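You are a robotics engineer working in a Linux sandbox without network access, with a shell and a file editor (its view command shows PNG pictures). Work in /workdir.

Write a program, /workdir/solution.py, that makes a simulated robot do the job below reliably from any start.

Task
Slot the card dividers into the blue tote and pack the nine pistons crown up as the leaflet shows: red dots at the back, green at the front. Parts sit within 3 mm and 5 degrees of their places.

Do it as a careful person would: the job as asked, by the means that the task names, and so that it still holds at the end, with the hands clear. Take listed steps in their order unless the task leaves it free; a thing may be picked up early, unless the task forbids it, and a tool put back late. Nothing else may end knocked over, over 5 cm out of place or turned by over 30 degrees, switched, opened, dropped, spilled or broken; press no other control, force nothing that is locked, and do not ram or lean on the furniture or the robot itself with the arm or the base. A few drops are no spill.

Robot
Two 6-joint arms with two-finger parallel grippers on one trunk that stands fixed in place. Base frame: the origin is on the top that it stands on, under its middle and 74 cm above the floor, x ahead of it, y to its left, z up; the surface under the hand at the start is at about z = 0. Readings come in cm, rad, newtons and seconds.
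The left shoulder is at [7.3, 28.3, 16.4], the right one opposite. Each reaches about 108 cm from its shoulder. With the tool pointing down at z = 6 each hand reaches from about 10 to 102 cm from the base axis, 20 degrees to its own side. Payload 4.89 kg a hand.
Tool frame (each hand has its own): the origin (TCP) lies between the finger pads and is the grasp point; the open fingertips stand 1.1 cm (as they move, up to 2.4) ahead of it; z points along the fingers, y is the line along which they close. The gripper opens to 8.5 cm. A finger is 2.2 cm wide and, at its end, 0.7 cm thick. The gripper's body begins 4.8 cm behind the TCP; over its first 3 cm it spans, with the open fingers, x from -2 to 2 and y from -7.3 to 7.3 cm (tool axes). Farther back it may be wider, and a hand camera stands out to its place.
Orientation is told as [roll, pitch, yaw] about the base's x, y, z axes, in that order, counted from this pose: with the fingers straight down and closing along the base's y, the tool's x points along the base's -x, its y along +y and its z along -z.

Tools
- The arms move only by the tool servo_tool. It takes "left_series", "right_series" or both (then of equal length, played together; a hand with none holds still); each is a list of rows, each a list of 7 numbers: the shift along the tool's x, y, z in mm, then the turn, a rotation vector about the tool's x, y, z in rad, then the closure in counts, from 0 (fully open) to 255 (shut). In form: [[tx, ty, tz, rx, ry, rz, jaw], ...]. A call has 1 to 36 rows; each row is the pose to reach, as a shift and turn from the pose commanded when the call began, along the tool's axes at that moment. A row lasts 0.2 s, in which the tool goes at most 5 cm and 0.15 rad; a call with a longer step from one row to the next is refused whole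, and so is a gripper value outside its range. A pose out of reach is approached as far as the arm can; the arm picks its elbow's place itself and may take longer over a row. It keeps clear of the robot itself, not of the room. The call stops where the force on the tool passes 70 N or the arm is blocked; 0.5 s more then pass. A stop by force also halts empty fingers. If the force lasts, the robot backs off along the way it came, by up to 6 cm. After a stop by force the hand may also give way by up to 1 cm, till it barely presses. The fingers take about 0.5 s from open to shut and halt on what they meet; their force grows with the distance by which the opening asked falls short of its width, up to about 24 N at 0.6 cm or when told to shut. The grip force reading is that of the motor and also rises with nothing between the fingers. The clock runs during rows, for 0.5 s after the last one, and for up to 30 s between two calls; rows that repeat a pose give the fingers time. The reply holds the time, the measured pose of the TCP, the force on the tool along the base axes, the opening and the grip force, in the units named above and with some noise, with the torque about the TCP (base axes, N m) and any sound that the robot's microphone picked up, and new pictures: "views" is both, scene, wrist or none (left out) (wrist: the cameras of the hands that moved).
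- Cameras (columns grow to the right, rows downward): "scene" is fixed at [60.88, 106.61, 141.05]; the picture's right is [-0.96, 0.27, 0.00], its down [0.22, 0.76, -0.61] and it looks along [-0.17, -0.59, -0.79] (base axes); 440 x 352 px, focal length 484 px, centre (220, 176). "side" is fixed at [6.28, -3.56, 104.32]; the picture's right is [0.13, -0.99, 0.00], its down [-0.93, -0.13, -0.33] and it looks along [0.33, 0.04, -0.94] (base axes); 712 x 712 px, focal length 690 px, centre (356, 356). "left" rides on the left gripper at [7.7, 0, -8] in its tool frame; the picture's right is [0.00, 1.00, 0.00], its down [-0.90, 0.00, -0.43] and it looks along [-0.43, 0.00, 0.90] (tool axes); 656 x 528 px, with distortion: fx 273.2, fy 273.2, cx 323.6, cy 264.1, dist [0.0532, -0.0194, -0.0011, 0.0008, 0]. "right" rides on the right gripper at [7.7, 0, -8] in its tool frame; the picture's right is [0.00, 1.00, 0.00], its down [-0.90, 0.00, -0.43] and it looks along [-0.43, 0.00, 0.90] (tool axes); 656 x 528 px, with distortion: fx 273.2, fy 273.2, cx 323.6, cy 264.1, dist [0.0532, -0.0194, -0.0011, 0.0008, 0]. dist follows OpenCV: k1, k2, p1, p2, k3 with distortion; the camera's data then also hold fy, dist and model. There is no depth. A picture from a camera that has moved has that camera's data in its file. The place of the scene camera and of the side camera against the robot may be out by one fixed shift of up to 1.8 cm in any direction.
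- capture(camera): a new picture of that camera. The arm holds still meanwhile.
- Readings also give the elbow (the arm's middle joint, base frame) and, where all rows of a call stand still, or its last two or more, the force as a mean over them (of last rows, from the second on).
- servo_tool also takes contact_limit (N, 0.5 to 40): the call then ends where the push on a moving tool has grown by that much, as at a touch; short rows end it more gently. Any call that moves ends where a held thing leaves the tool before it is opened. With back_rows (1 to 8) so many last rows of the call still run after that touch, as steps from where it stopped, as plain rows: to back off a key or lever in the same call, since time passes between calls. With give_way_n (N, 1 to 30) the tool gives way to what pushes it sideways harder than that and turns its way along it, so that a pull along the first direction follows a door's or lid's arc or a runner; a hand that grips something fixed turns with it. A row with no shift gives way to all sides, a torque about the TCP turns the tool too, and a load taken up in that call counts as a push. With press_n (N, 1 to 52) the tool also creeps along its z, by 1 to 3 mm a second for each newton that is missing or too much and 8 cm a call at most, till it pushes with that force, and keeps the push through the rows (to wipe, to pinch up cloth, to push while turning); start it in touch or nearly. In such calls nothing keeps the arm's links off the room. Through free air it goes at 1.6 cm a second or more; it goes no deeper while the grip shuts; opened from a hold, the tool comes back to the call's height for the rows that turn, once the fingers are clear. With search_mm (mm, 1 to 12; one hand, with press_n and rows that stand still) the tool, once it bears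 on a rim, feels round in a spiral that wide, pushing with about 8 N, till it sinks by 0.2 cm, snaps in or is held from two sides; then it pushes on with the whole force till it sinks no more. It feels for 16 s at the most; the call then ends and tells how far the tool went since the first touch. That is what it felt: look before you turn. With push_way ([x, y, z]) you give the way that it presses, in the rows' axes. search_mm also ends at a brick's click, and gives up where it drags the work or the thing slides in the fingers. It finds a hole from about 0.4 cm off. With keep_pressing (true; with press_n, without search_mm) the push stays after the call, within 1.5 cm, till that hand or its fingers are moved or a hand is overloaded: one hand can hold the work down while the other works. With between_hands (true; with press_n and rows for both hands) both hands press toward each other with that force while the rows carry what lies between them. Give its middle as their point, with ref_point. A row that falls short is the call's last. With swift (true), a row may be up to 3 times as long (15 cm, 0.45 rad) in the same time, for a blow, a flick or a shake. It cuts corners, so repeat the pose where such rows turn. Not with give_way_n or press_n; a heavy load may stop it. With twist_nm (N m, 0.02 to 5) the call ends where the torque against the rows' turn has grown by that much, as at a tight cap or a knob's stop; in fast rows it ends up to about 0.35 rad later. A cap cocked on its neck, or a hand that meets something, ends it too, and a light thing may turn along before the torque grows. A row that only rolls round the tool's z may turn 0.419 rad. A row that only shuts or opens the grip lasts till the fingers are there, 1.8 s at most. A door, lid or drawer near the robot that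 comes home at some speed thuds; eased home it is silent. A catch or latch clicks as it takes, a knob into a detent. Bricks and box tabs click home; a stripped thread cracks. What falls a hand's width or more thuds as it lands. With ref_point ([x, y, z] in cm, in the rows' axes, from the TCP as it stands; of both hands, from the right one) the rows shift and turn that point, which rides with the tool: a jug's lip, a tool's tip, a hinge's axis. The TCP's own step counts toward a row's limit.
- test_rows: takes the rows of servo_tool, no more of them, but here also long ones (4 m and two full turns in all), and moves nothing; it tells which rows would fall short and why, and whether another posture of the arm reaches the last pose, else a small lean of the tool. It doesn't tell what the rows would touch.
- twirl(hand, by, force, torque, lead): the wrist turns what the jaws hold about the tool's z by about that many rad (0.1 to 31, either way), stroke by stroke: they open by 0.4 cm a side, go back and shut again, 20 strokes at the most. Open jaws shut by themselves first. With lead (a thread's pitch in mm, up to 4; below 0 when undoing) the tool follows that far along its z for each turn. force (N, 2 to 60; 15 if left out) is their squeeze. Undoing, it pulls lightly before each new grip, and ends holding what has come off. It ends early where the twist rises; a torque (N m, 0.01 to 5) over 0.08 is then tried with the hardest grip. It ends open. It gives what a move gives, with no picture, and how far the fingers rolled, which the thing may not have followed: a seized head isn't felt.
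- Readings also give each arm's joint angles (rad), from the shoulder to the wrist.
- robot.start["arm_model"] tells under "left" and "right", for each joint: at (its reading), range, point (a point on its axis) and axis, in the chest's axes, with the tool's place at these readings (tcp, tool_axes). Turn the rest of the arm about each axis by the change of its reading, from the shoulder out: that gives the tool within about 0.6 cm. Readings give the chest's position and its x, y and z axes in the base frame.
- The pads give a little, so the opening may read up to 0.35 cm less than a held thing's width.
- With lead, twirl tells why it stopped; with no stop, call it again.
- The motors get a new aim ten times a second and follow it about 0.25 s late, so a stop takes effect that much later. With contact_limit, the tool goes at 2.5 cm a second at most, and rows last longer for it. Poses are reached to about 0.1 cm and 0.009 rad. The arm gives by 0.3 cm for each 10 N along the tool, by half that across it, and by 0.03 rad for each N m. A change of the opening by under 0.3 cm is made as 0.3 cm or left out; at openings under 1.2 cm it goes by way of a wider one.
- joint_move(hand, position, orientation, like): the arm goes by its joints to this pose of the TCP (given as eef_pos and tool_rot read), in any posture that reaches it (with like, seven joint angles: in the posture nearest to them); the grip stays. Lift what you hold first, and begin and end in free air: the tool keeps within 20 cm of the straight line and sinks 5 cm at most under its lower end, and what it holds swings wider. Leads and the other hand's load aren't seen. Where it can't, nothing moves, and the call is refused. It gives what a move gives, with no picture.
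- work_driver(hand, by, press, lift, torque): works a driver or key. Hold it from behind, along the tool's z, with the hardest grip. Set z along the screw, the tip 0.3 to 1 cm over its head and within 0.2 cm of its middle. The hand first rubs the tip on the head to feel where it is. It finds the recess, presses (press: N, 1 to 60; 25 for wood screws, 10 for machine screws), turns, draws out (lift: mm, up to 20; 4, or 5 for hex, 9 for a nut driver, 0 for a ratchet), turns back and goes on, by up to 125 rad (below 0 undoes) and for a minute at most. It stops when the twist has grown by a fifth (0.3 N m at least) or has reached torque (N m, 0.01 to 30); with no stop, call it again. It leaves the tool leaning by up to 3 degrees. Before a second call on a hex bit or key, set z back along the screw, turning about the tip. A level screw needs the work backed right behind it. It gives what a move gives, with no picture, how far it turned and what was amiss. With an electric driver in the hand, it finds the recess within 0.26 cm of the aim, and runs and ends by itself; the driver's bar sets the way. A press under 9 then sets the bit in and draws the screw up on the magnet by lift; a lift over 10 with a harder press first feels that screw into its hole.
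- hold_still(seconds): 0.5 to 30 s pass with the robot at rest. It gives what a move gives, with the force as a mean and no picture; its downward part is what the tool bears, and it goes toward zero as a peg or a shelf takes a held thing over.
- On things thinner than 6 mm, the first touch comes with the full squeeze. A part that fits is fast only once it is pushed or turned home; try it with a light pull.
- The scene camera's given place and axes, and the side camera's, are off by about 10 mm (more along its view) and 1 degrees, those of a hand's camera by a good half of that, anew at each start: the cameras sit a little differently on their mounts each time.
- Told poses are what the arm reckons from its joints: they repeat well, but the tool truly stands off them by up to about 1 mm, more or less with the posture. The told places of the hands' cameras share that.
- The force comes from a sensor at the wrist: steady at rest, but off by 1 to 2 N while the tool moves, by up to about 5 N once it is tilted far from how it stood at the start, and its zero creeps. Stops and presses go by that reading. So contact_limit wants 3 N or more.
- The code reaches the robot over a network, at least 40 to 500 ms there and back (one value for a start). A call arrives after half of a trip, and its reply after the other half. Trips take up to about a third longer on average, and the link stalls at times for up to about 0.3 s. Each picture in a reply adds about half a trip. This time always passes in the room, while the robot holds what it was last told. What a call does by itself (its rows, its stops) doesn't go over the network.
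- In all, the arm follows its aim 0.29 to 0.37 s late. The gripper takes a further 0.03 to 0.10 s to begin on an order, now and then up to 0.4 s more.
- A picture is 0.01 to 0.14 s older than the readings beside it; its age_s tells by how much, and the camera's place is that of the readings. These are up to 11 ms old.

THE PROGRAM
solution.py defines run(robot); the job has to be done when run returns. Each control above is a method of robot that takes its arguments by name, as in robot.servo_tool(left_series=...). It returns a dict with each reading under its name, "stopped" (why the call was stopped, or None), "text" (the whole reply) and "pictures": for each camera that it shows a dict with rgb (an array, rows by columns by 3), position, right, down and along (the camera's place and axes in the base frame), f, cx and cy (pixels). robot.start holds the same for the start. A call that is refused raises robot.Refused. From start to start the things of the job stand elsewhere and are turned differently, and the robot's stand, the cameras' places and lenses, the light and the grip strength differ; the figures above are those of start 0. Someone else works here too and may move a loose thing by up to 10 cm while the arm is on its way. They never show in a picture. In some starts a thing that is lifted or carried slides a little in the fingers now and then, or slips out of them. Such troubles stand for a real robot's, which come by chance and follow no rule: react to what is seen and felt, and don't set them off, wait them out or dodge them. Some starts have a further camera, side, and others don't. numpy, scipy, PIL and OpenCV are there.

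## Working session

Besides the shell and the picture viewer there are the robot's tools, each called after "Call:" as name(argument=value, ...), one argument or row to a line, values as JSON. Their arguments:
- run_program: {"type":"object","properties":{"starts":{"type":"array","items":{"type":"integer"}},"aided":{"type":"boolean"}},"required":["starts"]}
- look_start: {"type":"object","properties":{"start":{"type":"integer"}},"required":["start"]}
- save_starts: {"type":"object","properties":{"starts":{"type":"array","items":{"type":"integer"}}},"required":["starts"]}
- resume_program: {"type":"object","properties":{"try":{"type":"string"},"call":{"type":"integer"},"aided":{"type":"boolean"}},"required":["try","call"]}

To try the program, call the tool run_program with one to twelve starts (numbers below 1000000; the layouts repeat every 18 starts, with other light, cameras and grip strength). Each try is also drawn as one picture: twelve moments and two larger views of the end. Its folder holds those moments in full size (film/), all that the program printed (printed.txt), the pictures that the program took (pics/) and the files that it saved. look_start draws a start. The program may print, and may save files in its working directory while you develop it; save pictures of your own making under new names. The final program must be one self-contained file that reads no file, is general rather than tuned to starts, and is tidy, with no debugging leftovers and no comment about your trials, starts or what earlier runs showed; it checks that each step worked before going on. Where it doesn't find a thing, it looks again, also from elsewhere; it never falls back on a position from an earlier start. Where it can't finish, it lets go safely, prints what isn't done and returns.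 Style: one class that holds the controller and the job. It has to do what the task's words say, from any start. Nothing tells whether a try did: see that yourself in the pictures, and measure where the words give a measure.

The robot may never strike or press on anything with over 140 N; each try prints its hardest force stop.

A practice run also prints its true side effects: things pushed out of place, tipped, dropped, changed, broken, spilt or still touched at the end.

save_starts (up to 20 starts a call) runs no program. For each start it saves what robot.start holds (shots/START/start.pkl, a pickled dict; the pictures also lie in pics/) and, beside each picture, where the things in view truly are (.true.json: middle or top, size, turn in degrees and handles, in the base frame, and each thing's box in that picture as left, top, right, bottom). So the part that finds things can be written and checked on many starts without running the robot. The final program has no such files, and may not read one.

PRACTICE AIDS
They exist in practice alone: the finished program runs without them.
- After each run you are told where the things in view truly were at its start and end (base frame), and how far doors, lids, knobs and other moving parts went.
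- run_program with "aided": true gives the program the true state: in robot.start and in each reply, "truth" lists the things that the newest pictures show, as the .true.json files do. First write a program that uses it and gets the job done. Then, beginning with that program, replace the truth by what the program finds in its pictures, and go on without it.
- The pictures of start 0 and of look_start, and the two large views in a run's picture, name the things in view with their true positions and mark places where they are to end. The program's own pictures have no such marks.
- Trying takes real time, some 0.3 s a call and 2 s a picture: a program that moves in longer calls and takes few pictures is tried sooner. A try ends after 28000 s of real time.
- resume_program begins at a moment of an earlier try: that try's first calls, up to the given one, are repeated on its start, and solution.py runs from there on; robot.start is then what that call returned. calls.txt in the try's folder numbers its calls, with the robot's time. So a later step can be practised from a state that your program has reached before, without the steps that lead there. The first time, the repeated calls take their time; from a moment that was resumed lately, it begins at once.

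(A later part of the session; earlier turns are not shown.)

```bash
cd /workdir && wc -l dev/main.py && sed -n 1,330p dev/main.py
```

```text
1327 dev/main.py
"""Slot four card dividers into the blue tote and pack nine graded pistons.

Lengths are in cm, angles in rad. A pose is [x, y, z, roll, pitch, yaw]; a hand
with no roll or pitch points straight down. Everything is found with the hand
cameras, whose mounts are first calibrated on the tote's outline.
"""
from itertools import islice, product
from types import SimpleNamespace

import cv2
import numpy as np
from scipy import ndimage
from scipy.optimize import least_squares
from scipy.spatial import ConvexHull
from scipy.spatial.transform import Rotation

# The robot.
SIDE = {"left": 1, "right": -1}
TOOL_AXES = np.array([-1.0, 1.0, -1.0])     # the tool's axes in the hand's upright frame
SHOULDER_Z, UPPER_ARM, FOREARM, WRIST_LINK = 16.4, 42.5, 39.2, 10.0
WRIST_OFFSET = 13.3                         # from the plane of an arm to its tool
WRIST_BEHIND = 24.2                         # from the tool's origin back to the wrist
ELBOW_HOUSING = np.array(list(product((-6.0, 6.0), (-5.0, 19.5))))      # ahead, inward
ELBOW_OVERHANG = 17.0                       # free room behind the table's near edge
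JOINT_RADIUS = 5.5                          # of the joints at the wrist
POST_RADIUS = 7.5                           # of an arm's foot and of the pole between them
CAMERA = np.array([-7.7, 0.0, 8.0])         # in the hand's frame
OPENINGS = [0.0, 1.04, 2.12, 4.15, 5.51, 6.23, 7.25, 8.53]
JAW_COUNTS = [255, 225, 190, 130, 90, 70, 40, 0]
TIP_AHEAD = [2.40, 2.41, 2.39, 2.23, 1.99, 1.84, 1.53, 1.08]
WIDE_OPEN = 8.53
FINGER_HALF = 1.1
PITCH_RANGE = (-0.55, 1.0)                  # of a hand near the table; below 0 the camera dips
CARRY_Z = 12.5
CARD_CARRY_Z = 8.8
SURVEY_Z = 38.0
GRIP_GAP = 1.6                              # by which the fingers open wider than a part
TOUCH = 5.0
MOST_STEPS = 150
MOST_SETBACKS = 12                          # with no part placed in between

# The parts.
TOTE_HALF, WALL_HALF, RIM_HALF, RIM_Z, FLOOR_Z = 9.85, 9.65, 10.15, 3.8, 0.4
CELL = 6.4
CARD_HALF, CARD_HEIGHT, CARD_THICK, CARD_REST_Z = 9.4, 3.4, 0.3, 4.0
PISTON_RADIUS, PISTON_HEIGHT, DOT_RADIUS = 2.8, 4.8, 1.85
RING_DEPTH, RING_PITCH = 1.2, 0.48                      # middle ring groove under the crown
SKIRT_RADIUS = 2.7
SETTLING_TILT = 0.55                                    # from which a piston rocks back upright
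REST_HALF, REST_HEIGHT = np.array([CARD_HALF, 8.0]), 1.9
LEAFLET_WIDTH, LEAFLET_DEPTH, LEAFLET_HEIGHT, LEAFLET_SLOPE = 46.0, 21.5, 26.5, 0.36
DOT_PLAY = [0.5, 0.1, 0.3, 0.005, 0.05, 0]              # how far a held piston may shift

# The leaflet's order: two dividers from front to back, two across, then the rows.
SLOTS = list(product((True, False), (-CELL / 2, CELL / 2)))
ROWS = {"red": CELL, "yellow": 0.0, "green": -CELL}     # along the tote, front to back
CELLS = list(product(ROWS.values(), (-CELL, 0.0, CELL)))

# Hue range, least saturation and the channel weights that set a colour off from grey.
COLOURS = {
    "blue": (207, 240, 0.30, (-1, 0, 1)),
    "print": (195, 240, 0.18, (-1, 0, 1)),
    "card": (17, 43, 0.28, (1, 0, -1)),
    "red": (-20, 14, 0.28, (1, -1, 0)),
    "yellow": (40, 64, 0.28, (0.5, 0.5, -1)),
    "green": (100, 160, 0.28, (-1, 1, 0)),
}


def wrap(angle, period=2 * np.pi):
    return (angle + period / 2) % period - period / 2


def bearing(angle):
    return np.array([np.cos(angle), np.sin(angle)])


def level(xy, z, yaw=0.0):
    return np.array([xy[0], xy[1], z, 0.0, 0.0, yaw])


def matrix(pose):
    frame = np.eye(4)
    frame[:3, :3] = Rotation.from_euler("xyz", pose[3:]).as_matrix()
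    frame[:3, 3] = pose[:3]
    return frame


def pose_of(frame):
    return np.r_[frame[:3, 3], Rotation.from_matrix(frame[:3, :3]).as_euler("xyz")]


def chain(*poses):
    """The pose that results when each one is counted from the one before."""
    return pose_of(np.linalg.multi_dot([matrix(pose) for pose in poses]))


def transform(frame, points):
    return np.asarray(points, float) @ frame[:3, :3].T + frame[:3, 3]


def tip_ahead(opening):
    return np.interp(opening, OPENINGS, TIP_AHEAD)


def hand_outline(opening):
    """Points on the fingers, the gripper, its camera and the wrist, in the hand's frame."""
    pad, tip = opening / 2, -tip_ahead(opening)
    slices = [(0, FINGER_HALF, pad, tip), (0, FINGER_HALF, pad + 0.7, tip),
              (0, FINGER_HALF, pad + 0.9, tip + 1.8), (0, FINGER_HALF, pad + 1.2, tip + 3.6),
              (0, 1.4, pad + 2.4, tip + 4.6), (0, 2.0, 5.6 + 0.2 * opening, 4.8),
              (0, 2.0, 5.6 + 0.2 * opening, 7.8), (0, 3.5, 3.5, 11.0), (0, 3.5, 3.5, 16.0),
              (0, 6.0, 6.0, 21.0), (0, 6.0, 6.0, 28.0), (CAMERA[0], 2.3, 2.3, CAMERA[2] - 1),
              (CAMERA[0], 2.3, 2.3, CAMERA[2] + 3)]
    return np.array([[x + a * half_x, b * half_y, z] for x, half_x, half_y, z in slices
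                     for a in (-1, 0, 1) for b in (-1, 1)])


def rounded_square(half, radius, z):
    return [[*((half - radius) * np.sqrt(2) * bearing((k + 0.5) * np.pi / 2)
               + radius * bearing((k + j / 3) * np.pi / 2)), z]
            for k in range(4) for j in range(4)]


# Convex outlines. The origin is the middle of the tote's foot (x towards its back),
# of a divider's top edge (x along it), and of a piston's crown.
TOTE_SHAPE = np.array(rounded_square(RIM_HALF, 0.7, RIM_Z) + rounded_square(RIM_HALF, 0.7, 3.5)
                      + rounded_square(TOTE_HALF, 0.4, 0.0))
CARD_SHAPE = np.array([[end * (CARD_HALF - inset), face * CARD_THICK / 2, -drop]
                       for end in (-1, 1) for face in (-1, 1)
                       for inset, drop in ((0.25, 0), (0, 0.25), (0, CARD_HEIGHT - 0.25),
                                           (0.25, CARD_HEIGHT))])
CIRCLE = np.array([[*bearing(k * np.pi / 24), 0.0] for k in range(48)])
DOT_SHAPE = DOT_RADIUS * CIRCLE
PISTON_SHAPE = np.vstack([PISTON_RADIUS * CIRCLE - [0, 0, drop] for drop in (0, PISTON_HEIGHT)])


class TotePacker:
    """Drives one arm at a time while the other waits folded up over its base."""

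    def __init__(self, robot):
        self.robot = robot
        self.state = robot.start
        self.base = {hand: np.array(robot.start["arm_model"][hand]["point"][0][:2])
                     for hand in SIDE}
        self.jaw = {hand: 0 for hand in SIDE}
        self.hand = "left"
        self.mounts = {}
        # The table's near x and right y: just beyond the arms' feet until more is seen.
        self.edges = self.base["right"] - 10.5
        self.tote = None
        self.front_known = False
        self.leaflet = None
        self.pistons = []
        self.rest = None
        self.held = None
        self.lost_at = None
        self.barred = []
        self.random = np.random.default_rng(0)
        self.slotted = []
        self.packed = set()
        self.inspections = 0
        self.done = False

    # ------------------------------------------------------------------ motion

    def heading(self, xy, hand=None):
        """Direction of an arm's plane when its wrist is over xy."""
        hand = hand or self.hand
        dx, dy = xy[:2] - self.base[hand]
        swing = np.arcsin(min(1.0, WRIST_OFFSET / np.hypot(dx, dy)))
        return np.arctan2(dy, dx) + SIDE[hand] * swing

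    def has_room(self, pose, hand=None):
        """Whether the arm spans this pose with its elbow and wrist clear of the room."""
        hand = hand or self.hand
        frame = matrix(pose)
        wrist = frame[:3, 3] + WRIST_BEHIND * frame[:3, 2]
        ahead = bearing(self.heading(wrist, hand))
        leftward = np.array([-ahead[1], ahead[0], 0.0])
        link = np.cross(leftward, frame[:3, 2])
        joint = wrist - WRIST_LINK * link / np.linalg.norm(link)
        out, rise = (joint[:2] - self.base[hand]) @ ahead, joint[2] - SHOULDER_Z
        span = np.hypot(out, rise)
        forearm = [*(self.base[hand] + out * ahead), joint[2]]
        if (not 19.0 < span < UPPER_ARM + FOREARM - 0.7 or joint[2] < 13.0
                or self.headroom(np.array([joint, forearm])).min() < JOINT_RADIUS):
            return False
        lift = np.arctan2(rise, out) + np.arccos(
            (UPPER_ARM ** 2 + span ** 2 - FOREARM ** 2) / (2 * UPPER_ARM * span))
        housing = self.base[hand] + (ELBOW_HOUSING + [UPPER_ARM * np.cos(lift), 0]) @ [
            ahead, -SIDE[hand] * leftward[:2]]
        if hand == "left":
            return housing[:, 0].min() > self.edges[0] - ELBOW_OVERHANG
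        return housing[:, 1].min() > self.edges[1]

    def headroom(self, points):
        """How far each point stays from the side wall, the leaflet and the wall behind it."""
        x, y, z = points.T
        gaps = [y - self.edges[1]]
        if self.leaflet is not None:
            foot, right = self.leaflet
            gaps += [foot + LEAFLET_DEPTH - x,
                     np.max([foot + LEAFLET_SLOPE * z - x, z - LEAFLET_HEIGHT, right - y,
                             y - right - LEAFLET_WIDTH], axis=0)]
        return np.min(gaps, axis=0)

    def clearance(self, points, but=None):
        """How far each point stays from all that is known to be on the table, but one piston."""
        z = points[:, 2]
        gaps = [self.headroom(points), np.maximum(self.off_tote(points), z - RIM_Z)]
        gaps += [np.linalg.norm(points[:, :2] - xy, axis=1) - POST_RADIUS
                 for xy in (*self.base.values(), (0.0, 0.0))]
        if self.rest is not None:
            local = transform(np.linalg.inv(matrix(self.rest)), points)
            top = CARD_REST_Z if len(self.slotted) < len(SLOTS) else REST_HEIGHT
            gaps.append(np.maximum((np.abs(local[:, :2]) - REST_HALF).max(axis=1), z - top))
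        crowns = [p.pose for p in self.pistons if p is not but]
        crowns += [self.in_tote(*cell, FLOOR_Z + PISTON_HEIGHT) for cell in self.packed]
        for crown in crowns:
            x, y, up = transform(np.linalg.inv(matrix(crown)), points).T
            gaps.append(np.max([np.hypot(x, y) - PISTON_RADIUS - 0.15, up, -up - PISTON_HEIGHT],
                               axis=0))
        return np.min(gaps, axis=0)

    def unwound(self, pose):
        """The pose with its yaw counted the way the last wrist joint can turn."""
        pose = np.array(pose, float)
        heading = self.heading(pose)
        pose[5] = heading + wrap(pose[5] - heading)
        return pose

    def pose(self):
        return self.unwound([*self.state[self.hand + "_eef_pos"],
                             *self.state[self.hand + "_tool_rot"]])

    def opening(self):
        return self.state[self.hand + "_opening"]

    def path(self, waypoints):
        """Poses, one a row, that ease from each waypoint to the next."""
        here, poses = self.pose(), []
        for goal in map(self.unwound, waypoints):
            step = goal - here
            count = int(max(np.linalg.norm(step[:3]) / 3.0, np.linalg.norm(step[3:]) / 0.09)) + 2
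            shares = np.arange(1, count + 1) / count
            poses += [here + step * s * s * (3 - 2 * s) for s in shares] + [goal]
            here = goal
        return poses

    def series(self, poses):
        """The rows that take the working hand through these poses."""
        back = np.linalg.inv(matrix(self.pose()))
        rows, last = [], np.zeros(3)
        for pose in poses:
            step = back @ matrix(pose)
            turn = Rotation.from_matrix(step[:3, :3]).as_rotvec()
            if np.linalg.norm(turn - last) > np.pi:
                turn *= 1 - 2 * np.pi / np.linalg.norm(turn)
            rows.append([*(10 * step[:3, 3] * TOOL_AXES).tolist(), *(turn * TOOL_AXES).tolist(),
                         self.jaw[self.hand]])
            last = turn
        return {self.hand + "_series": rows}

    def set_jaw(self, opening):
        self.jaw[self.hand] = int(round(np.interp(opening, OPENINGS, JAW_COUNTS)))

    def can_reach(self, *waypoints):
        """Whether the arm has room all the way; it may leave a tight place that it is in."""
        poses, outline = self.path(waypoints), hand_outline(self.opening())
        roomy = [self.has_room(pose) and abs(pose[5] - self.heading(pose)) < 2.9
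                 and self.headroom(transform(matrix(pose), outline)).min() > 0 for pose in poses]
        if not all(roomy[min(np.argmax(roomy), len(poses) // 2):]):
            return False
        picks = np.unique(np.linspace(0, len(poses) - 1, 30).round().astype(int))
        reply = self.robot.test_rows(**self.series([poses[k] for k in picks]))
        return "fall short" not in reply["text"]

    def go(self, *waypoints, opening=None):
        """Move through free air and check that the hand arrived; back away from what stops it."""
        if opening is not None:
            self.set_jaw(opening)
        poses = self.path(waypoints)
        poses.append(poses[-1])
        while poses:
            start = self.pose()
            turned = np.abs(np.array(poses)[:36, 5] - start[5]) > 2.8
            count = int(np.argmax(turned)) if turned.any() else 36
            self.state = self.robot.servo_tool(**self.series(poses[:count]))
            why = self.state["stopped"]
            if why:
                if self.held is None or self.holding():
                    way = np.array([start] + poses[:count])
                    reached = np.linalg.norm((way - self.pose()) * [1, 1, 1, 20, 20, 20], axis=1).argmin()
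                    self.state = self.robot.servo_tool(
                        **self.series(self.path([way[max(0, reached - 4)]])))
                raise RuntimeError(f"a move was cut short ({why})")
            poses = poses[count:]
        self.confirm_arrival(waypoints[-1])

    def confirm_arrival(self, goal):
        miss = self.pose() - goal
        if np.linalg.norm(miss[:3]) > 0.7 or np.abs(wrap(miss[3:])).max() > 0.05:
            raise RuntimeError(f"the {self.hand} hand fell short of its goal")

    def go_to_any(self, goals, opening=None, hover=0.0):
        """Go to the first of these poses to which the arm has a way; return it, or None.

        The hand stops over that pose if it lies under the height to hover at.
        """
        here = self.pose()
        for goal in filter(self.has_room, goals):
            stop = self.raised(hover, goal)
            hub = np.r_[self.hub(max(min(here[2], stop[2]), CARRY_Z))[:3], goal[3:]]
            for way in ([stop], [hub, stop]):
                if self.can_reach(*way, goal):
                    self.go(*way, opening=opening)
                    return goal
        return None

    def travel(self, *goals, opening=None, hover=0.0):
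        goal = self.go_to_any(goals, opening, hover)
        if goal is None:
            raise RuntimeError(f"the {self.hand} arm has no way to its goal")
        return goal

    def feel(self, *waypoints, step=0.2, force=TOUCH):
        """Move slowly through the waypoints but stop at a touch; tell whether there was one."""
        here, poses = self.pose(), []
        for goal in map(self.unwound, waypoints):
```

```bash
cd /workdir && sed -n 330,800p dev/main.py
```

```text
        for goal in map(self.unwound, waypoints):
            way = goal - here
            count = max(np.linalg.norm(way[:3]) / step, np.linalg.norm(way[3:]) / 0.03)
            count = int(min(count + 1, 36 // len(waypoints) - 1))
            poses += [here + way * min(1.0, k / count) for k in range(1, count + 2)]
            here = goal
        self.state = self.robot.servo_tool(**self.series(poses), contact_limit=force)
        if not self.state["stopped"]:
            self.confirm_arrival(waypoints[-1])
        return bool(self.state["stopped"])

    def work_jaw(self, opening):
        self.set_jaw(opening)
        self.state = self.robot.servo_tool(**{
            self.hand + "_series": [[0, 0, 0, 0, 0, 0, self.jaw[self.hand]]] * 3})

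    def raised(self, z, pose=None):
        pose = self.pose() if pose is None else np.array(pose, float)
        pose[2] = max(pose[2], z)
        return pose

    def hub(self, z):
        """A pose in which the working arm is well stretched out over the table."""
        xy = np.array([43.0, 16.0 * SIDE[self.hand]])
        return level(xy, z, self.heading(xy))

    def park(self):
        """Stand the working arm up, with its shoulder turned away from the table."""
        heading = -1.2 * SIDE[self.hand]
        xy = (self.base[self.hand] + 20 * bearing(heading)
              + WRIST_OFFSET * bearing(heading - SIDE[self.hand] * np.pi / 2))
        self.travel(self.hub(SURVEY_Z), opening=WIDE_OPEN)
        self.go(self.hub(62.0), level(xy, 72.0, heading))

    def use(self, hand):
        """Make this hand the working one."""
        if hand != self.hand:
            self.park()
            self.hand = hand
            self.go(self.hub(62.0), self.hub(SURVEY_Z))
        if hand not in self.mounts:
            self.calibrate()

    def hand_near(self, place):
        """The hand to look closely at a place: the working one, or the one that has more room."""
        return max(SIDE, key=lambda hand: (
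            sum(self.has_room(level(place[:2] + 6 * bearing(k), CARRY_Z), hand) for k in range(6)),
            hand == self.hand))

    def hand_with_room(self, poses):
        """The working hand if it has room for all of these poses, else the other one."""
        for hand in sorted(SIDE, key=lambda hand: hand != self.hand):
            if all(self.has_room(pose, hand) for pose in poses):
                return hand
        raise RuntimeError(f"neither arm has room at {np.round(poses[0][:3])}")

    # ------------------------------------------------------------------ vision

    def look(self):
        """A white-balanced picture from the working hand."""
        picture = self.robot.capture(camera=self.hand)["pictures"][self.hand]
        rgb = picture["rgb"].astype(np.float32)
        pixels = rgb[::4, ::4].reshape(-1, 3)
        pixels = pixels[(pixels.max(axis=1) > 70) & (pixels.max(axis=1) < 245)]
        white = np.ones(3, np.float32)
        for evenness in (0.5, 0.75):
            grey = pixels[(pixels / white).min(axis=1) > evenness * (pixels / white).max(axis=1)]
            if len(grey) > 100:
                white = np.median(grey / grey.mean(axis=1, keepdims=True), axis=0)
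        rgb /= white
        told = np.eye(4)
        axes = np.array([picture["right"], picture["down"], picture["along"]]).T
        told[:3, :3] = Rotation.from_matrix(axes).as_matrix()
        told[:3, 3] = picture["position"]
        lens = np.array([[picture["f"], 0, picture["cx"] - 0.5],
                         [0, picture.get("fy", picture["f"]), picture["cy"] - 0.5], [0, 0, 1]])
        return SimpleNamespace(
            rgb=rgb, hsv=cv2.cvtColor(cv2.GaussianBlur(rgb, (0, 0), 0.6), cv2.COLOR_RGB2HSV),
            shade=np.log(rgb.mean(axis=2) + 10),
            lens=lens, dist=np.array(picture.get("dist", np.zeros(5)), float), told=told,
            camera=told @ matrix(self.mounts.get(self.hand, np.zeros(6))), hand=matrix(self.pose()))

    @staticmethod
    def project(view, points):
        local = (np.asarray(points, float) - view.camera[:3, 3]) @ view.camera[:3, :3]
        x, y = (local[:, :2] / np.maximum(local[:, 2:], 0.1)).T
        k1, k2, p1, p2, k3 = view.dist
        r2 = np.minimum(x * x + y * y, 3.0)
        radial = 1 + r2 * (k1 + r2 * (k2 + r2 * k3))
        bent = np.c_[x * radial + 2 * p1 * x * y + p2 * (r2 + 2 * x * x),
                     y * radial + 2 * p2 * x * y + p1 * (r2 + 2 * y * y)]
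        return bent * np.diag(view.lens)[:2] + view.lens[:2, 2]

    @staticmethod
    def sample(image, pixels):
        return ndimage.map_coordinates(image, [pixels[..., 1], pixels[..., 0]], order=1,
                                       mode="nearest")

    @staticmethod
    def in_picture(view, pixels, margin=3):
        size = np.array(view.rgb.shape[1::-1])
        return ((pixels >= margin) & (pixels <= size - 1 - margin)).all(axis=-1)

    @staticmethod
    def mask(view, colour):
        low, high, saturation, _ = COLOURS[colour]
        return (((view.hsv[..., 0] - low) % 360 <= high - low) & (view.hsv[..., 1] > saturation)
                & (view.hsv[..., 2] > 32)).astype(np.float32)

    @staticmethod
    def tint(view, colour):
        return view.rgb @ np.float32(COLOURS[colour][3])

    def blobs(self, view, colour, z, gap, beside_tote=False):
        """Patches of a colour as points on the level z; those within the gap are joined."""
        rows, columns = np.nonzero(self.mask(view, colour))
        if len(rows) < 20:
            return []
        flat = cv2.undistortPoints(np.c_[columns, rows].astype(float)[:, None], view.lens,
                                   view.dist)[:, 0]
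        rays = np.c_[flat, np.ones(len(flat))] @ view.camera[:3, :3].T
        rays = rays[rays[:, 2] < -0.2]
        points = view.camera[:2, 3] + rays[:, :2] * (z - view.camera[2, 3]) / rays[:, 2:]
        points = points[(points[:, 0] > -5) & (np.abs(points) < 70).all(axis=1)]
        if beside_tote:
            points = points[self.off_tote(points) > 0]
        cells = ((points + 70) * 5).astype(int)
        grid = np.zeros((700, 700), np.uint8)
        grid[cells[:, 0], cells[:, 1]] = 1
        width = int(gap * 5) + 1
        labels = ndimage.label(cv2.dilate(grid, np.ones((width, width), np.uint8)),
                               np.ones((3, 3)))[0][cells[:, 0], cells[:, 1]]
        found = [points[labels == k] for k in np.nonzero(np.bincount(labels) >= 20)[0]]
        return sorted(found, key=len, reverse=True)

    @staticmethod
    def box(points):
        """Middle, length, width and direction of the least rectangle round the points."""
        middle, (length, width), degrees = cv2.minAreaRect(points.astype(np.float32))
        if width > length:
            length, width, degrees = width, length, degrees + 90
        return np.array(middle), length, width, wrap(np.radians(degrees), np.pi)

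    def trace(self, view, shape, colour, frame, reach):
        """Find the colour's edge within reach (pixels) of the outline of a placed shape.

        Returns the outline's points that have an edge (in the shape's frame), the edge's
        pixels and outward normals, and the number of points that were in the picture.
        """
        offsets = transform(frame, shape) - view.camera[:3, 3]
        ring = ConvexHull(offsets[:, :2] / -offsets[:, 2:]).vertices
        points, along = [], []
        for start, end in zip(shape[ring], shape[np.roll(ring, -1)]):
            count = int(np.linalg.norm(end - start) / 0.3) + 1
            points += [start + (end - start) * (k + 0.5) / count for k in range(count)]
            along += [(end - start) * 0.01 / count] * count
        points = np.array(points)
        pixels = self.project(view, transform(frame, points))
        tangents = self.project(view, transform(frame, points + along)) - pixels
        normals = tangents[:, ::-1] * [-1, 1] / np.linalg.norm(tangents, axis=1, keepdims=True)
        shown = self.in_picture(view, pixels)

        steps = np.arange(-reach - 2, reach + 2.1, 0.5)
        member = self.sample(self.mask(view, colour),
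                             pixels[:, None] + steps[:, None] * normals[:, None]) > 0.5
        runs = np.lib.stride_tricks.sliding_window_view(member, 8, axis=1)
        edges = runs[..., 1:4].all(axis=2) & ~runs[..., 4:].any(axis=2)
        distances = np.where(edges, steps[3:-4] + 0.25, np.inf)
        shift = distances[np.arange(len(points)), np.abs(distances).argmin(axis=1)]
        good = shown & np.isfinite(shift)
        points, normals = points[good], normals[good]
        pixels = pixels[good] + shift[good, None] * normals

        tint, window = self.tint(view, colour), np.linspace(-2, 2, 9)
        for _ in range(3):
            profile = self.sample(tint, pixels[:, None] + window[:, None] * normals[:, None])
            contrast = profile[:, 0] - profile[:, -1]
            filled = (profile - profile[:, -1:]) / np.maximum(contrast, 1)[:, None]
            inside = (filled[:, 1:] + filled[:, :-1]).sum(axis=1) / 4
            pixels = pixels + np.clip(inside - 2, -1, 1)[:, None] * normals
        good = (contrast > 12) & self.in_picture(view, pixels)
        return points[good], pixels[good], normals[good], int(shown.sum())

    def misfit(self, view, frame, traced):
        points, pixels, normals, _ = traced
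        return ((self.project(view, transform(frame, points)) - pixels) * normals).sum(axis=1)

    def fit(self, view, shape, colour, pose, spread, reach=10, parent=np.eye(4)):
        """Fit a shape's pose (within the parent frame) to its outline in the picture.

        spread tells how far each part of the pose may be off; 0 holds it fixed. Returns the
        pose, the outline's points that match, and their share of those in the picture.
        """
        spread = np.array(spread, float)
        free = np.diag(spread)[:, spread > 0]
        change = np.zeros(free.shape[1])
        for within in (reach, reach / 2, 3, 2):
            traced = self.trace(view, shape, colour, parent @ matrix(pose + free @ change), within)
            if len(traced[0]) < 8:
                return pose, traced[0][:0], 0.0

            def misses(c):
                return self.misfit(view, parent @ matrix(pose + free @ c), traced)

            change = least_squares(lambda c: np.r_[misses(c), 0.3 * c], change, loss="cauchy",
                                   f_scale=within / 5, max_nfev=25).x
        left = misses(change)
        matched = traced[0][np.abs(left - np.clip(np.median(left), -1, 1)) < 0.8]
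        return pose + free @ change, matched, len(matched) / traced[3]

    def search(self, score, poses, spread):
        """Improve the best of many poses by random steps; return the winner and its score."""
        scores = score(poses)
        for turn in range(25):
            best = np.argsort(-scores)[:max(10, int(400 * 0.8 ** turn))]
            shape = (len(best), 8000 // len(best), 6)
            steps = (self.random.normal(size=shape) * spread * 0.93 ** turn
                     * self.random.uniform(0.05, 1, shape[:2] + (1,)))
            steps[:, 0] = 0
            tries = poses[best, None] + steps
            scores = score(tries.reshape(-1, 6)).reshape(shape[:2])
            poses, scores = tries[np.arange(len(best)), scores.argmax(axis=1)], scores.max(axis=1)
        return poses[scores.argmax()], scores.max()

    # ------------------------------------------------------------- finding things

    def off_tote(self, points):
        """How far these points lie outside the tote's rim."""
        local = (np.asarray(points)[..., :2] - self.tote[:2]) @ matrix(self.tote)[:2, :2]
        return np.abs(local).max(axis=-1) - RIM_HALF

    def in_tote(self, x, y, z=0.0, yaw=0.0):
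        return chain(self.tote, level((x, y), z, yaw))

    def fit_tote(self, view):
        pose, matched, _ = self.fit(view, TOTE_SHAPE, "blue", self.tote, [2, 2, 0, 0, 0, 0.2], 14)
        sides = (np.abs(matched[:, :2]) > TOTE_HALF - 0.1).sum(axis=0)
        if sides.min() < 25:
            return False
        self.tote = pose
        return True

    def spot_tote(self, view):
        """Find the tote anywhere in the picture, keeping what is known of its front."""
        for points in self.blobs(view, "blue", RIM_Z, 0.6)[:4]:
            middle, length, width, yaw = self.box(points)
            if 2 * RIM_HALF - 2 < width and length < 2 * RIM_HALF + 4:
                known = 0.0 if self.tote is None else self.tote[5]
                self.tote = level(middle, 0.0, known + wrap(yaw - known, np.pi / 2))
                return True
        return False

    def overviews(self):
        """Pictures of the table from above, the middle first."""
        for x, y, pitch in ((38, 0, 0.3), (42, -18, 0.75), (42, -24, 0.2), (42, 28, 0.3)):
            if self.go_to_any([np.array([x + dx, y, SURVEY_Z, 0, pitch, 0])
                               for dx in (0, 6, -6)]) is not None:
                yield self.look()

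    def search_tote(self):
        if not any(self.spot_tote(view) for view in self.overviews()):
            raise RuntimeError("the tote is not in sight")

    def view_tote(self, poses):
        """Measure the tote from one of the poses that poses() gives; follow it if it has moved."""
        for _ in range(4):
            goal = self.travel(*poses())
            view = self.look()
            before = self.tote
            if self.fit_tote(view) and np.linalg.norm(self.tote[:2] - before[:2]) < 0.6:
                return view, goal
            if self.tote is before:
                self.go(self.raised(CARRY_Z + 8))
                if not self.spot_tote(self.look()):
                    self.search_tote()
                    self.travel(*(self.raised(CARRY_Z + 8, pose) for pose in poses()))
        raise RuntimeError("the tote's outline is not clear")

    def looking_in(self, pose):
        """The pose shifted so that the camera is over the inside of the tote."""
        eye = transform(matrix(pose), CAMERA)
        local = transform(np.linalg.inv(matrix(self.tote)), eye)[:2]
        return pose + level(self.in_tote(*np.clip(local, -9, 9))[:2] - eye[:2], 0.0)

    def calibrate(self):
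        """Find how the working hand's camera really sits, from several views of the tote."""
        for _ in range(3):
            self.search_tote()
            views = []
            for ahead, z, yaw in ((3, 34, 0), (0, 19, 1.5), (6, 16, 0), (0, 19, -1.5)):
                poses = [level(self.tote[:2] + [ahead + dx, 0], z, yaw) for dx in (0, 4, 8)]
                if self.go_to_any(poses, WIDE_OPEN) is not None:
                    views.append(self.look())
            if len(views) < 3:
                continue
            mount, tote = np.zeros(6), self.tote
            for reach in (40, 20, 6, 2):
                traces = [self.trace(view, TOTE_SHAPE, "blue", matrix(tote), reach)
                          for view in views]

                def misses(x):
                    for view in views:
                        view.camera = view.told @ matrix(x[:6])
                    frame = matrix(level(x[6:8], 0.0, x[8]))
                    return [self.misfit(view, frame, t) for view, t in zip(views, traces)]

                x = least_squares(lambda x: np.concatenate(misses(x) + [x[:3] / 3, x[3:6] * 30]),
                                  np.r_[mount, tote[[0, 1, 5]]], loss="cauchy", f_scale=reach / 4,
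                                  x_scale=[1, 1, 1, 0.05, 0.05, 0.05, 1, 1, 0.1], max_nfev=40).x
                mount, tote, left = x[:6], level(x[6:8], 0.0, x[8]), misses(x)
            if all((np.abs(m) < 1).sum() > 0.5 * t[3] > 50 for m, t in zip(left, traces)):
                self.mounts[self.hand], self.tote = mount, tote
                return
        raise RuntimeError(f"the {self.hand} camera could not be calibrated")

    def find_front(self):
        """Turn the tote's frame so that its front is the wall that bears the label."""
        self.survey()
        for quarter in (0, 2, 1, 3) * 2:
            def facing():
                yaw = self.tote[5] + quarter * np.pi / 2
                eye = self.tote[:2] - (TOTE_HALF + 8) * bearing(yaw)
                return [np.array([*(eye - CAMERA[0] * bearing(yaw + turn)), 18.0, 0, pitch,
                                  yaw + turn])
                        for pitch, turn in product((0, -0.25), (0, 0.8, -0.8, 1.5, -1.5))]

            try:
                view, _ = self.view_tote(facing)
            except RuntimeError:
                continue
            wall = self.tote + [0, 0, 0, 0, 0, quarter * np.pi / 2]
            saturations = []
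            for span in (np.linspace(-2.5, 2.5, 21), np.r_[-8:-5:0.3, 5:8:0.3]):
                spots = [[-TOTE_HALF, y, z] for y in span for z in (1.2, 1.5, 1.8)]
                pixels = self.project(view, transform(matrix(wall), spots))
                saturations.append(np.median(self.sample(view.hsv[..., 1], pixels)))
            if saturations[0] < 0.5 * saturations[1] and saturations[1] > 0.15:
                self.tote, self.front_known = wall, True
                return
        raise RuntimeError("the tote's FRONT label is not in sight")

    def see_pistons(self, view):
        """The pistons that stand on the table and, in a close picture, in the tote's cells."""
        found = []
        floors = (0.0, FLOOR_Z) if view.hand[2, 3] < SURVEY_Z - 5 else (0.0,)
        for colour, z in product(ROWS, PISTON_HEIGHT + np.array(floors)):
            for points in self.blobs(view, colour, z, 0.3):
                middle, length, width, _ = self.box(points)
                inside = self.off_tote(middle) < 0
                if inside != (z > PISTON_HEIGHT) or not (
                        1.2 * DOT_RADIUS < width <= length < 2.4 * DOT_RADIUS):
                    continue
                pose, _, share = self.fit(view, DOT_SHAPE, colour, level(middle, z),
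                                          [1, 1, 0, 0, 0, 0], 6)
                cells = [cell for cell in CELLS
                         if np.linalg.norm(pose[:2] - self.in_tote(*cell)[:2]) < 0.7]
                if share > 0.6 and inside == bool(cells) and self.headroom(pose[None, :3]) > 0:
                    found.append(SimpleNamespace(colour=colour, pose=pose, cell=[*cells, None][0]))
        return found

    def note_pistons(self, view):
        """Bring the packed and the loose pistons up to date; return the loose ones in view."""
        seen = self.see_pistons(view)
        packed = [p for p in seen if p.cell and p.cell[0] == ROWS[p.colour]]
        self.packed |= {p.cell for p in packed}
        loose = [p for p in seen if not any(p is q for q in packed)]
        self.pistons = loose + [p for p in self.pistons if all(
            np.linalg.norm(p.pose[:2] - q.pose[:2]) > 4 for q in seen)]
        return loose

    def ring_contrast(self, view, poses):
        """How clearly three dark rings show on pistons whose middle ring has these poses."""
        axes = Rotation.from_euler("xyz", poses[:, 3:]).as_matrix()[:, :, 2]
        sideways = np.cross(axes, view.camera[:3, 3] - poses[:, :3])
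        sideways /= np.linalg.norm(sideways, axis=1, keepdims=True)
        arc = np.linspace(-0.9, 0.9, 7)[:, None, None, None]
        points = (poses[:, :3] + np.arange(-3, 4)[:, None, None] * RING_PITCH / 2 * axes
                  + PISTON_RADIUS * (np.cos(arc) * np.cross(sideways, axes) + np.sin(arc) * sideways))
        shade = self.sample(view.shade, self.project(view, points.reshape(-1, 3))).reshape(7, 7, -1)
        dips = np.minimum(shade[:, :-1:2], shade[:, 2::2]) - shade[:, 1::2]
        return np.maximum(np.tanh(dips / 0.08).mean(axis=(0, 1)), 0.0)

    def mouth_contrast(self, view, poses):
        """How clearly a skirt's bright, level edge shows round a dark hollow at these places."""
        points = poses[:, None, None, :3] + np.multiply.outer([SKIRT_RADIUS, SKIRT_RADIUS - 0.35],
                                                              CIRCLE[::2])
        edge, hollow = self.sample(view.shade, self.project(view, points.reshape(-1, 3))).reshape(
            points.shape[:3]).transpose(1, 0, 2)
        return np.maximum(np.tanh((edge - hollow) / 0.25).mean(axis=1), 0.0)

    def shows_dot(self, views, crown):
        """Above 0 if a crown at this pose bears a coloured dot in the pictures that face it."""
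        frame, evidence = matrix(crown), 0.0
        for view in views:
            sight = view.camera[:3, 3] - crown[:3]
            pixels = self.project(view, transform(frame, 0.6 * DOT_SHAPE))
            coloured = max(self.sample(self.mask(view, colour), pixels).mean() for colour in ROWS)
            evidence += max(0.0, sight @ frame[:3, 2] / np.linalg.norm(sight)) * (coloured - 0.4)
        return evidence

    def busyness(self, views, points):
        """How much fine grey detail most of the pictures show round each point."""
        details = []
        for view in views:
            lines = cv2.morphologyEx(cv2.GaussianBlur(view.shade, (0, 0), 0.7), cv2.MORPH_BLACKHAT,
                                     np.ones((5, 5)))
            grey = (view.hsv[..., 1] < 0.3) & (view.hsv[..., 2] > 40)
            pixels = self.project(view, points)
            detail = self.sample(cv2.blur(np.minimum(lines, 0.15) * grey, (21, 21)), pixels)
            details.append(detail * self.in_picture(view, pixels))
        return np.sort(details, axis=0)[-2]

    def see_fallen(self, views, place):
        """A piston near the place that is not yet known, by its rings or its skirt; else None."""
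        def unknown(points):
            fresh = (points[:, 2] > 0.8) & (points[:, 2] < 9) & (self.headroom(points) > 2)
            rings = [transform(matrix(p.pose), [0, 0, -RING_DEPTH]) for p in self.pistons]
            for ring in rings + [self.in_tote(*cell, RIM_Z)[:3] for cell in self.packed]:
                fresh &= np.linalg.norm(points - ring, axis=1) > 4
            return fresh

        def scoring(contrast):
            return lambda poses: unknown(poses[:, :3]) * np.mean(
                [contrast(view, poses) for view in views], axis=0)

        spots = self.random.uniform([-14, -14, 1], [14, 14, 8], (200000, 3)) + [*place[:2], 0]
        spots = spots[np.argsort(-self.busyness(views, spots) * unknown(spots))[:8000]].repeat(8, axis=0)
        tilts = np.pi / 2 * np.minimum(1.0, self.random.uniform(0, 1.8, len(spots)) ** 2)
        seeds = np.c_[spots + self.random.normal(0, 0.4, spots.shape), 0 * tilts, tilts,
                      self.random.uniform(-np.pi, np.pi, len(spots))]
        ring, ringed = self.search(scoring(self.ring_contrast), seeds, [0.6, 0.6, 0.6, 0.15, 0.15, 0.15])
        if ringed > 0.5:
            crowns = [np.r_[ring[:3] + RING_DEPTH * axis, 0.0, np.arccos(axis[2]),
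                            np.arctan2(axis[1], axis[0])]
                      for axis in np.outer((1, -1), matrix(ring)[:3, 2])]
            return max(crowns, key=lambda crown: self.shows_dot(views, crown))
        seeds[:, 2] = PISTON_HEIGHT + FLOOR_Z * (self.off_tote(seeds) < 0)
        mouth, hollow = self.search(scoring(self.mouth_contrast), seeds[::3], [0.4, 0.4, 0.1, 0, 0, 0])
        return np.r_[mouth[:3] - [0, 0, PISTON_HEIGHT], 0.0, np.pi, 0.0] if hollow > 0.45 else None

    def views_round(self, place):
        """Close pictures of a place on the table from three sides."""
        inward = self.hub(0.0)[:2] - place[:2]
        inward /= max(np.linalg.norm(inward), 1.0)
        views = []
        for turn in (2.1, 0.0, -2.1):
            yaws = self.heading(place) + turn + np.array([0, 0.4, -0.4])
            poses = [level(place[:2] + shift * inward - 4 * bearing(yaw), 15.0, yaw)
                     for shift in (0, 5, 10, 16) for yaw in yaws]
            if self.go_to_any(poses, WIDE_OPEN) is not None:
                views.append(self.look())
        return views

    def pistons_missing(self):
        return len(CELLS) - len(self.packed) - len(self.pistons)

    def look_for_pistons(self, place):
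        """Find anew the pistons round a place, whether they stand or lie."""
        views = self.views_round(place)
        if len(views) < 2:
            return
        self.pistons = [p for p in self.pistons if np.linalg.norm(p.pose[:2] - place[:2]) > 12]
        for view in views:
            self.note_pistons(view)
        for _ in range(min(3, self.pistons_missing())):
            crown = self.see_fallen(views, place)
            if crown is None:
                break
            self.pistons.append(SimpleNamespace(colour=None, pose=crown, cell=None))

    def odd_places(self, views):
```

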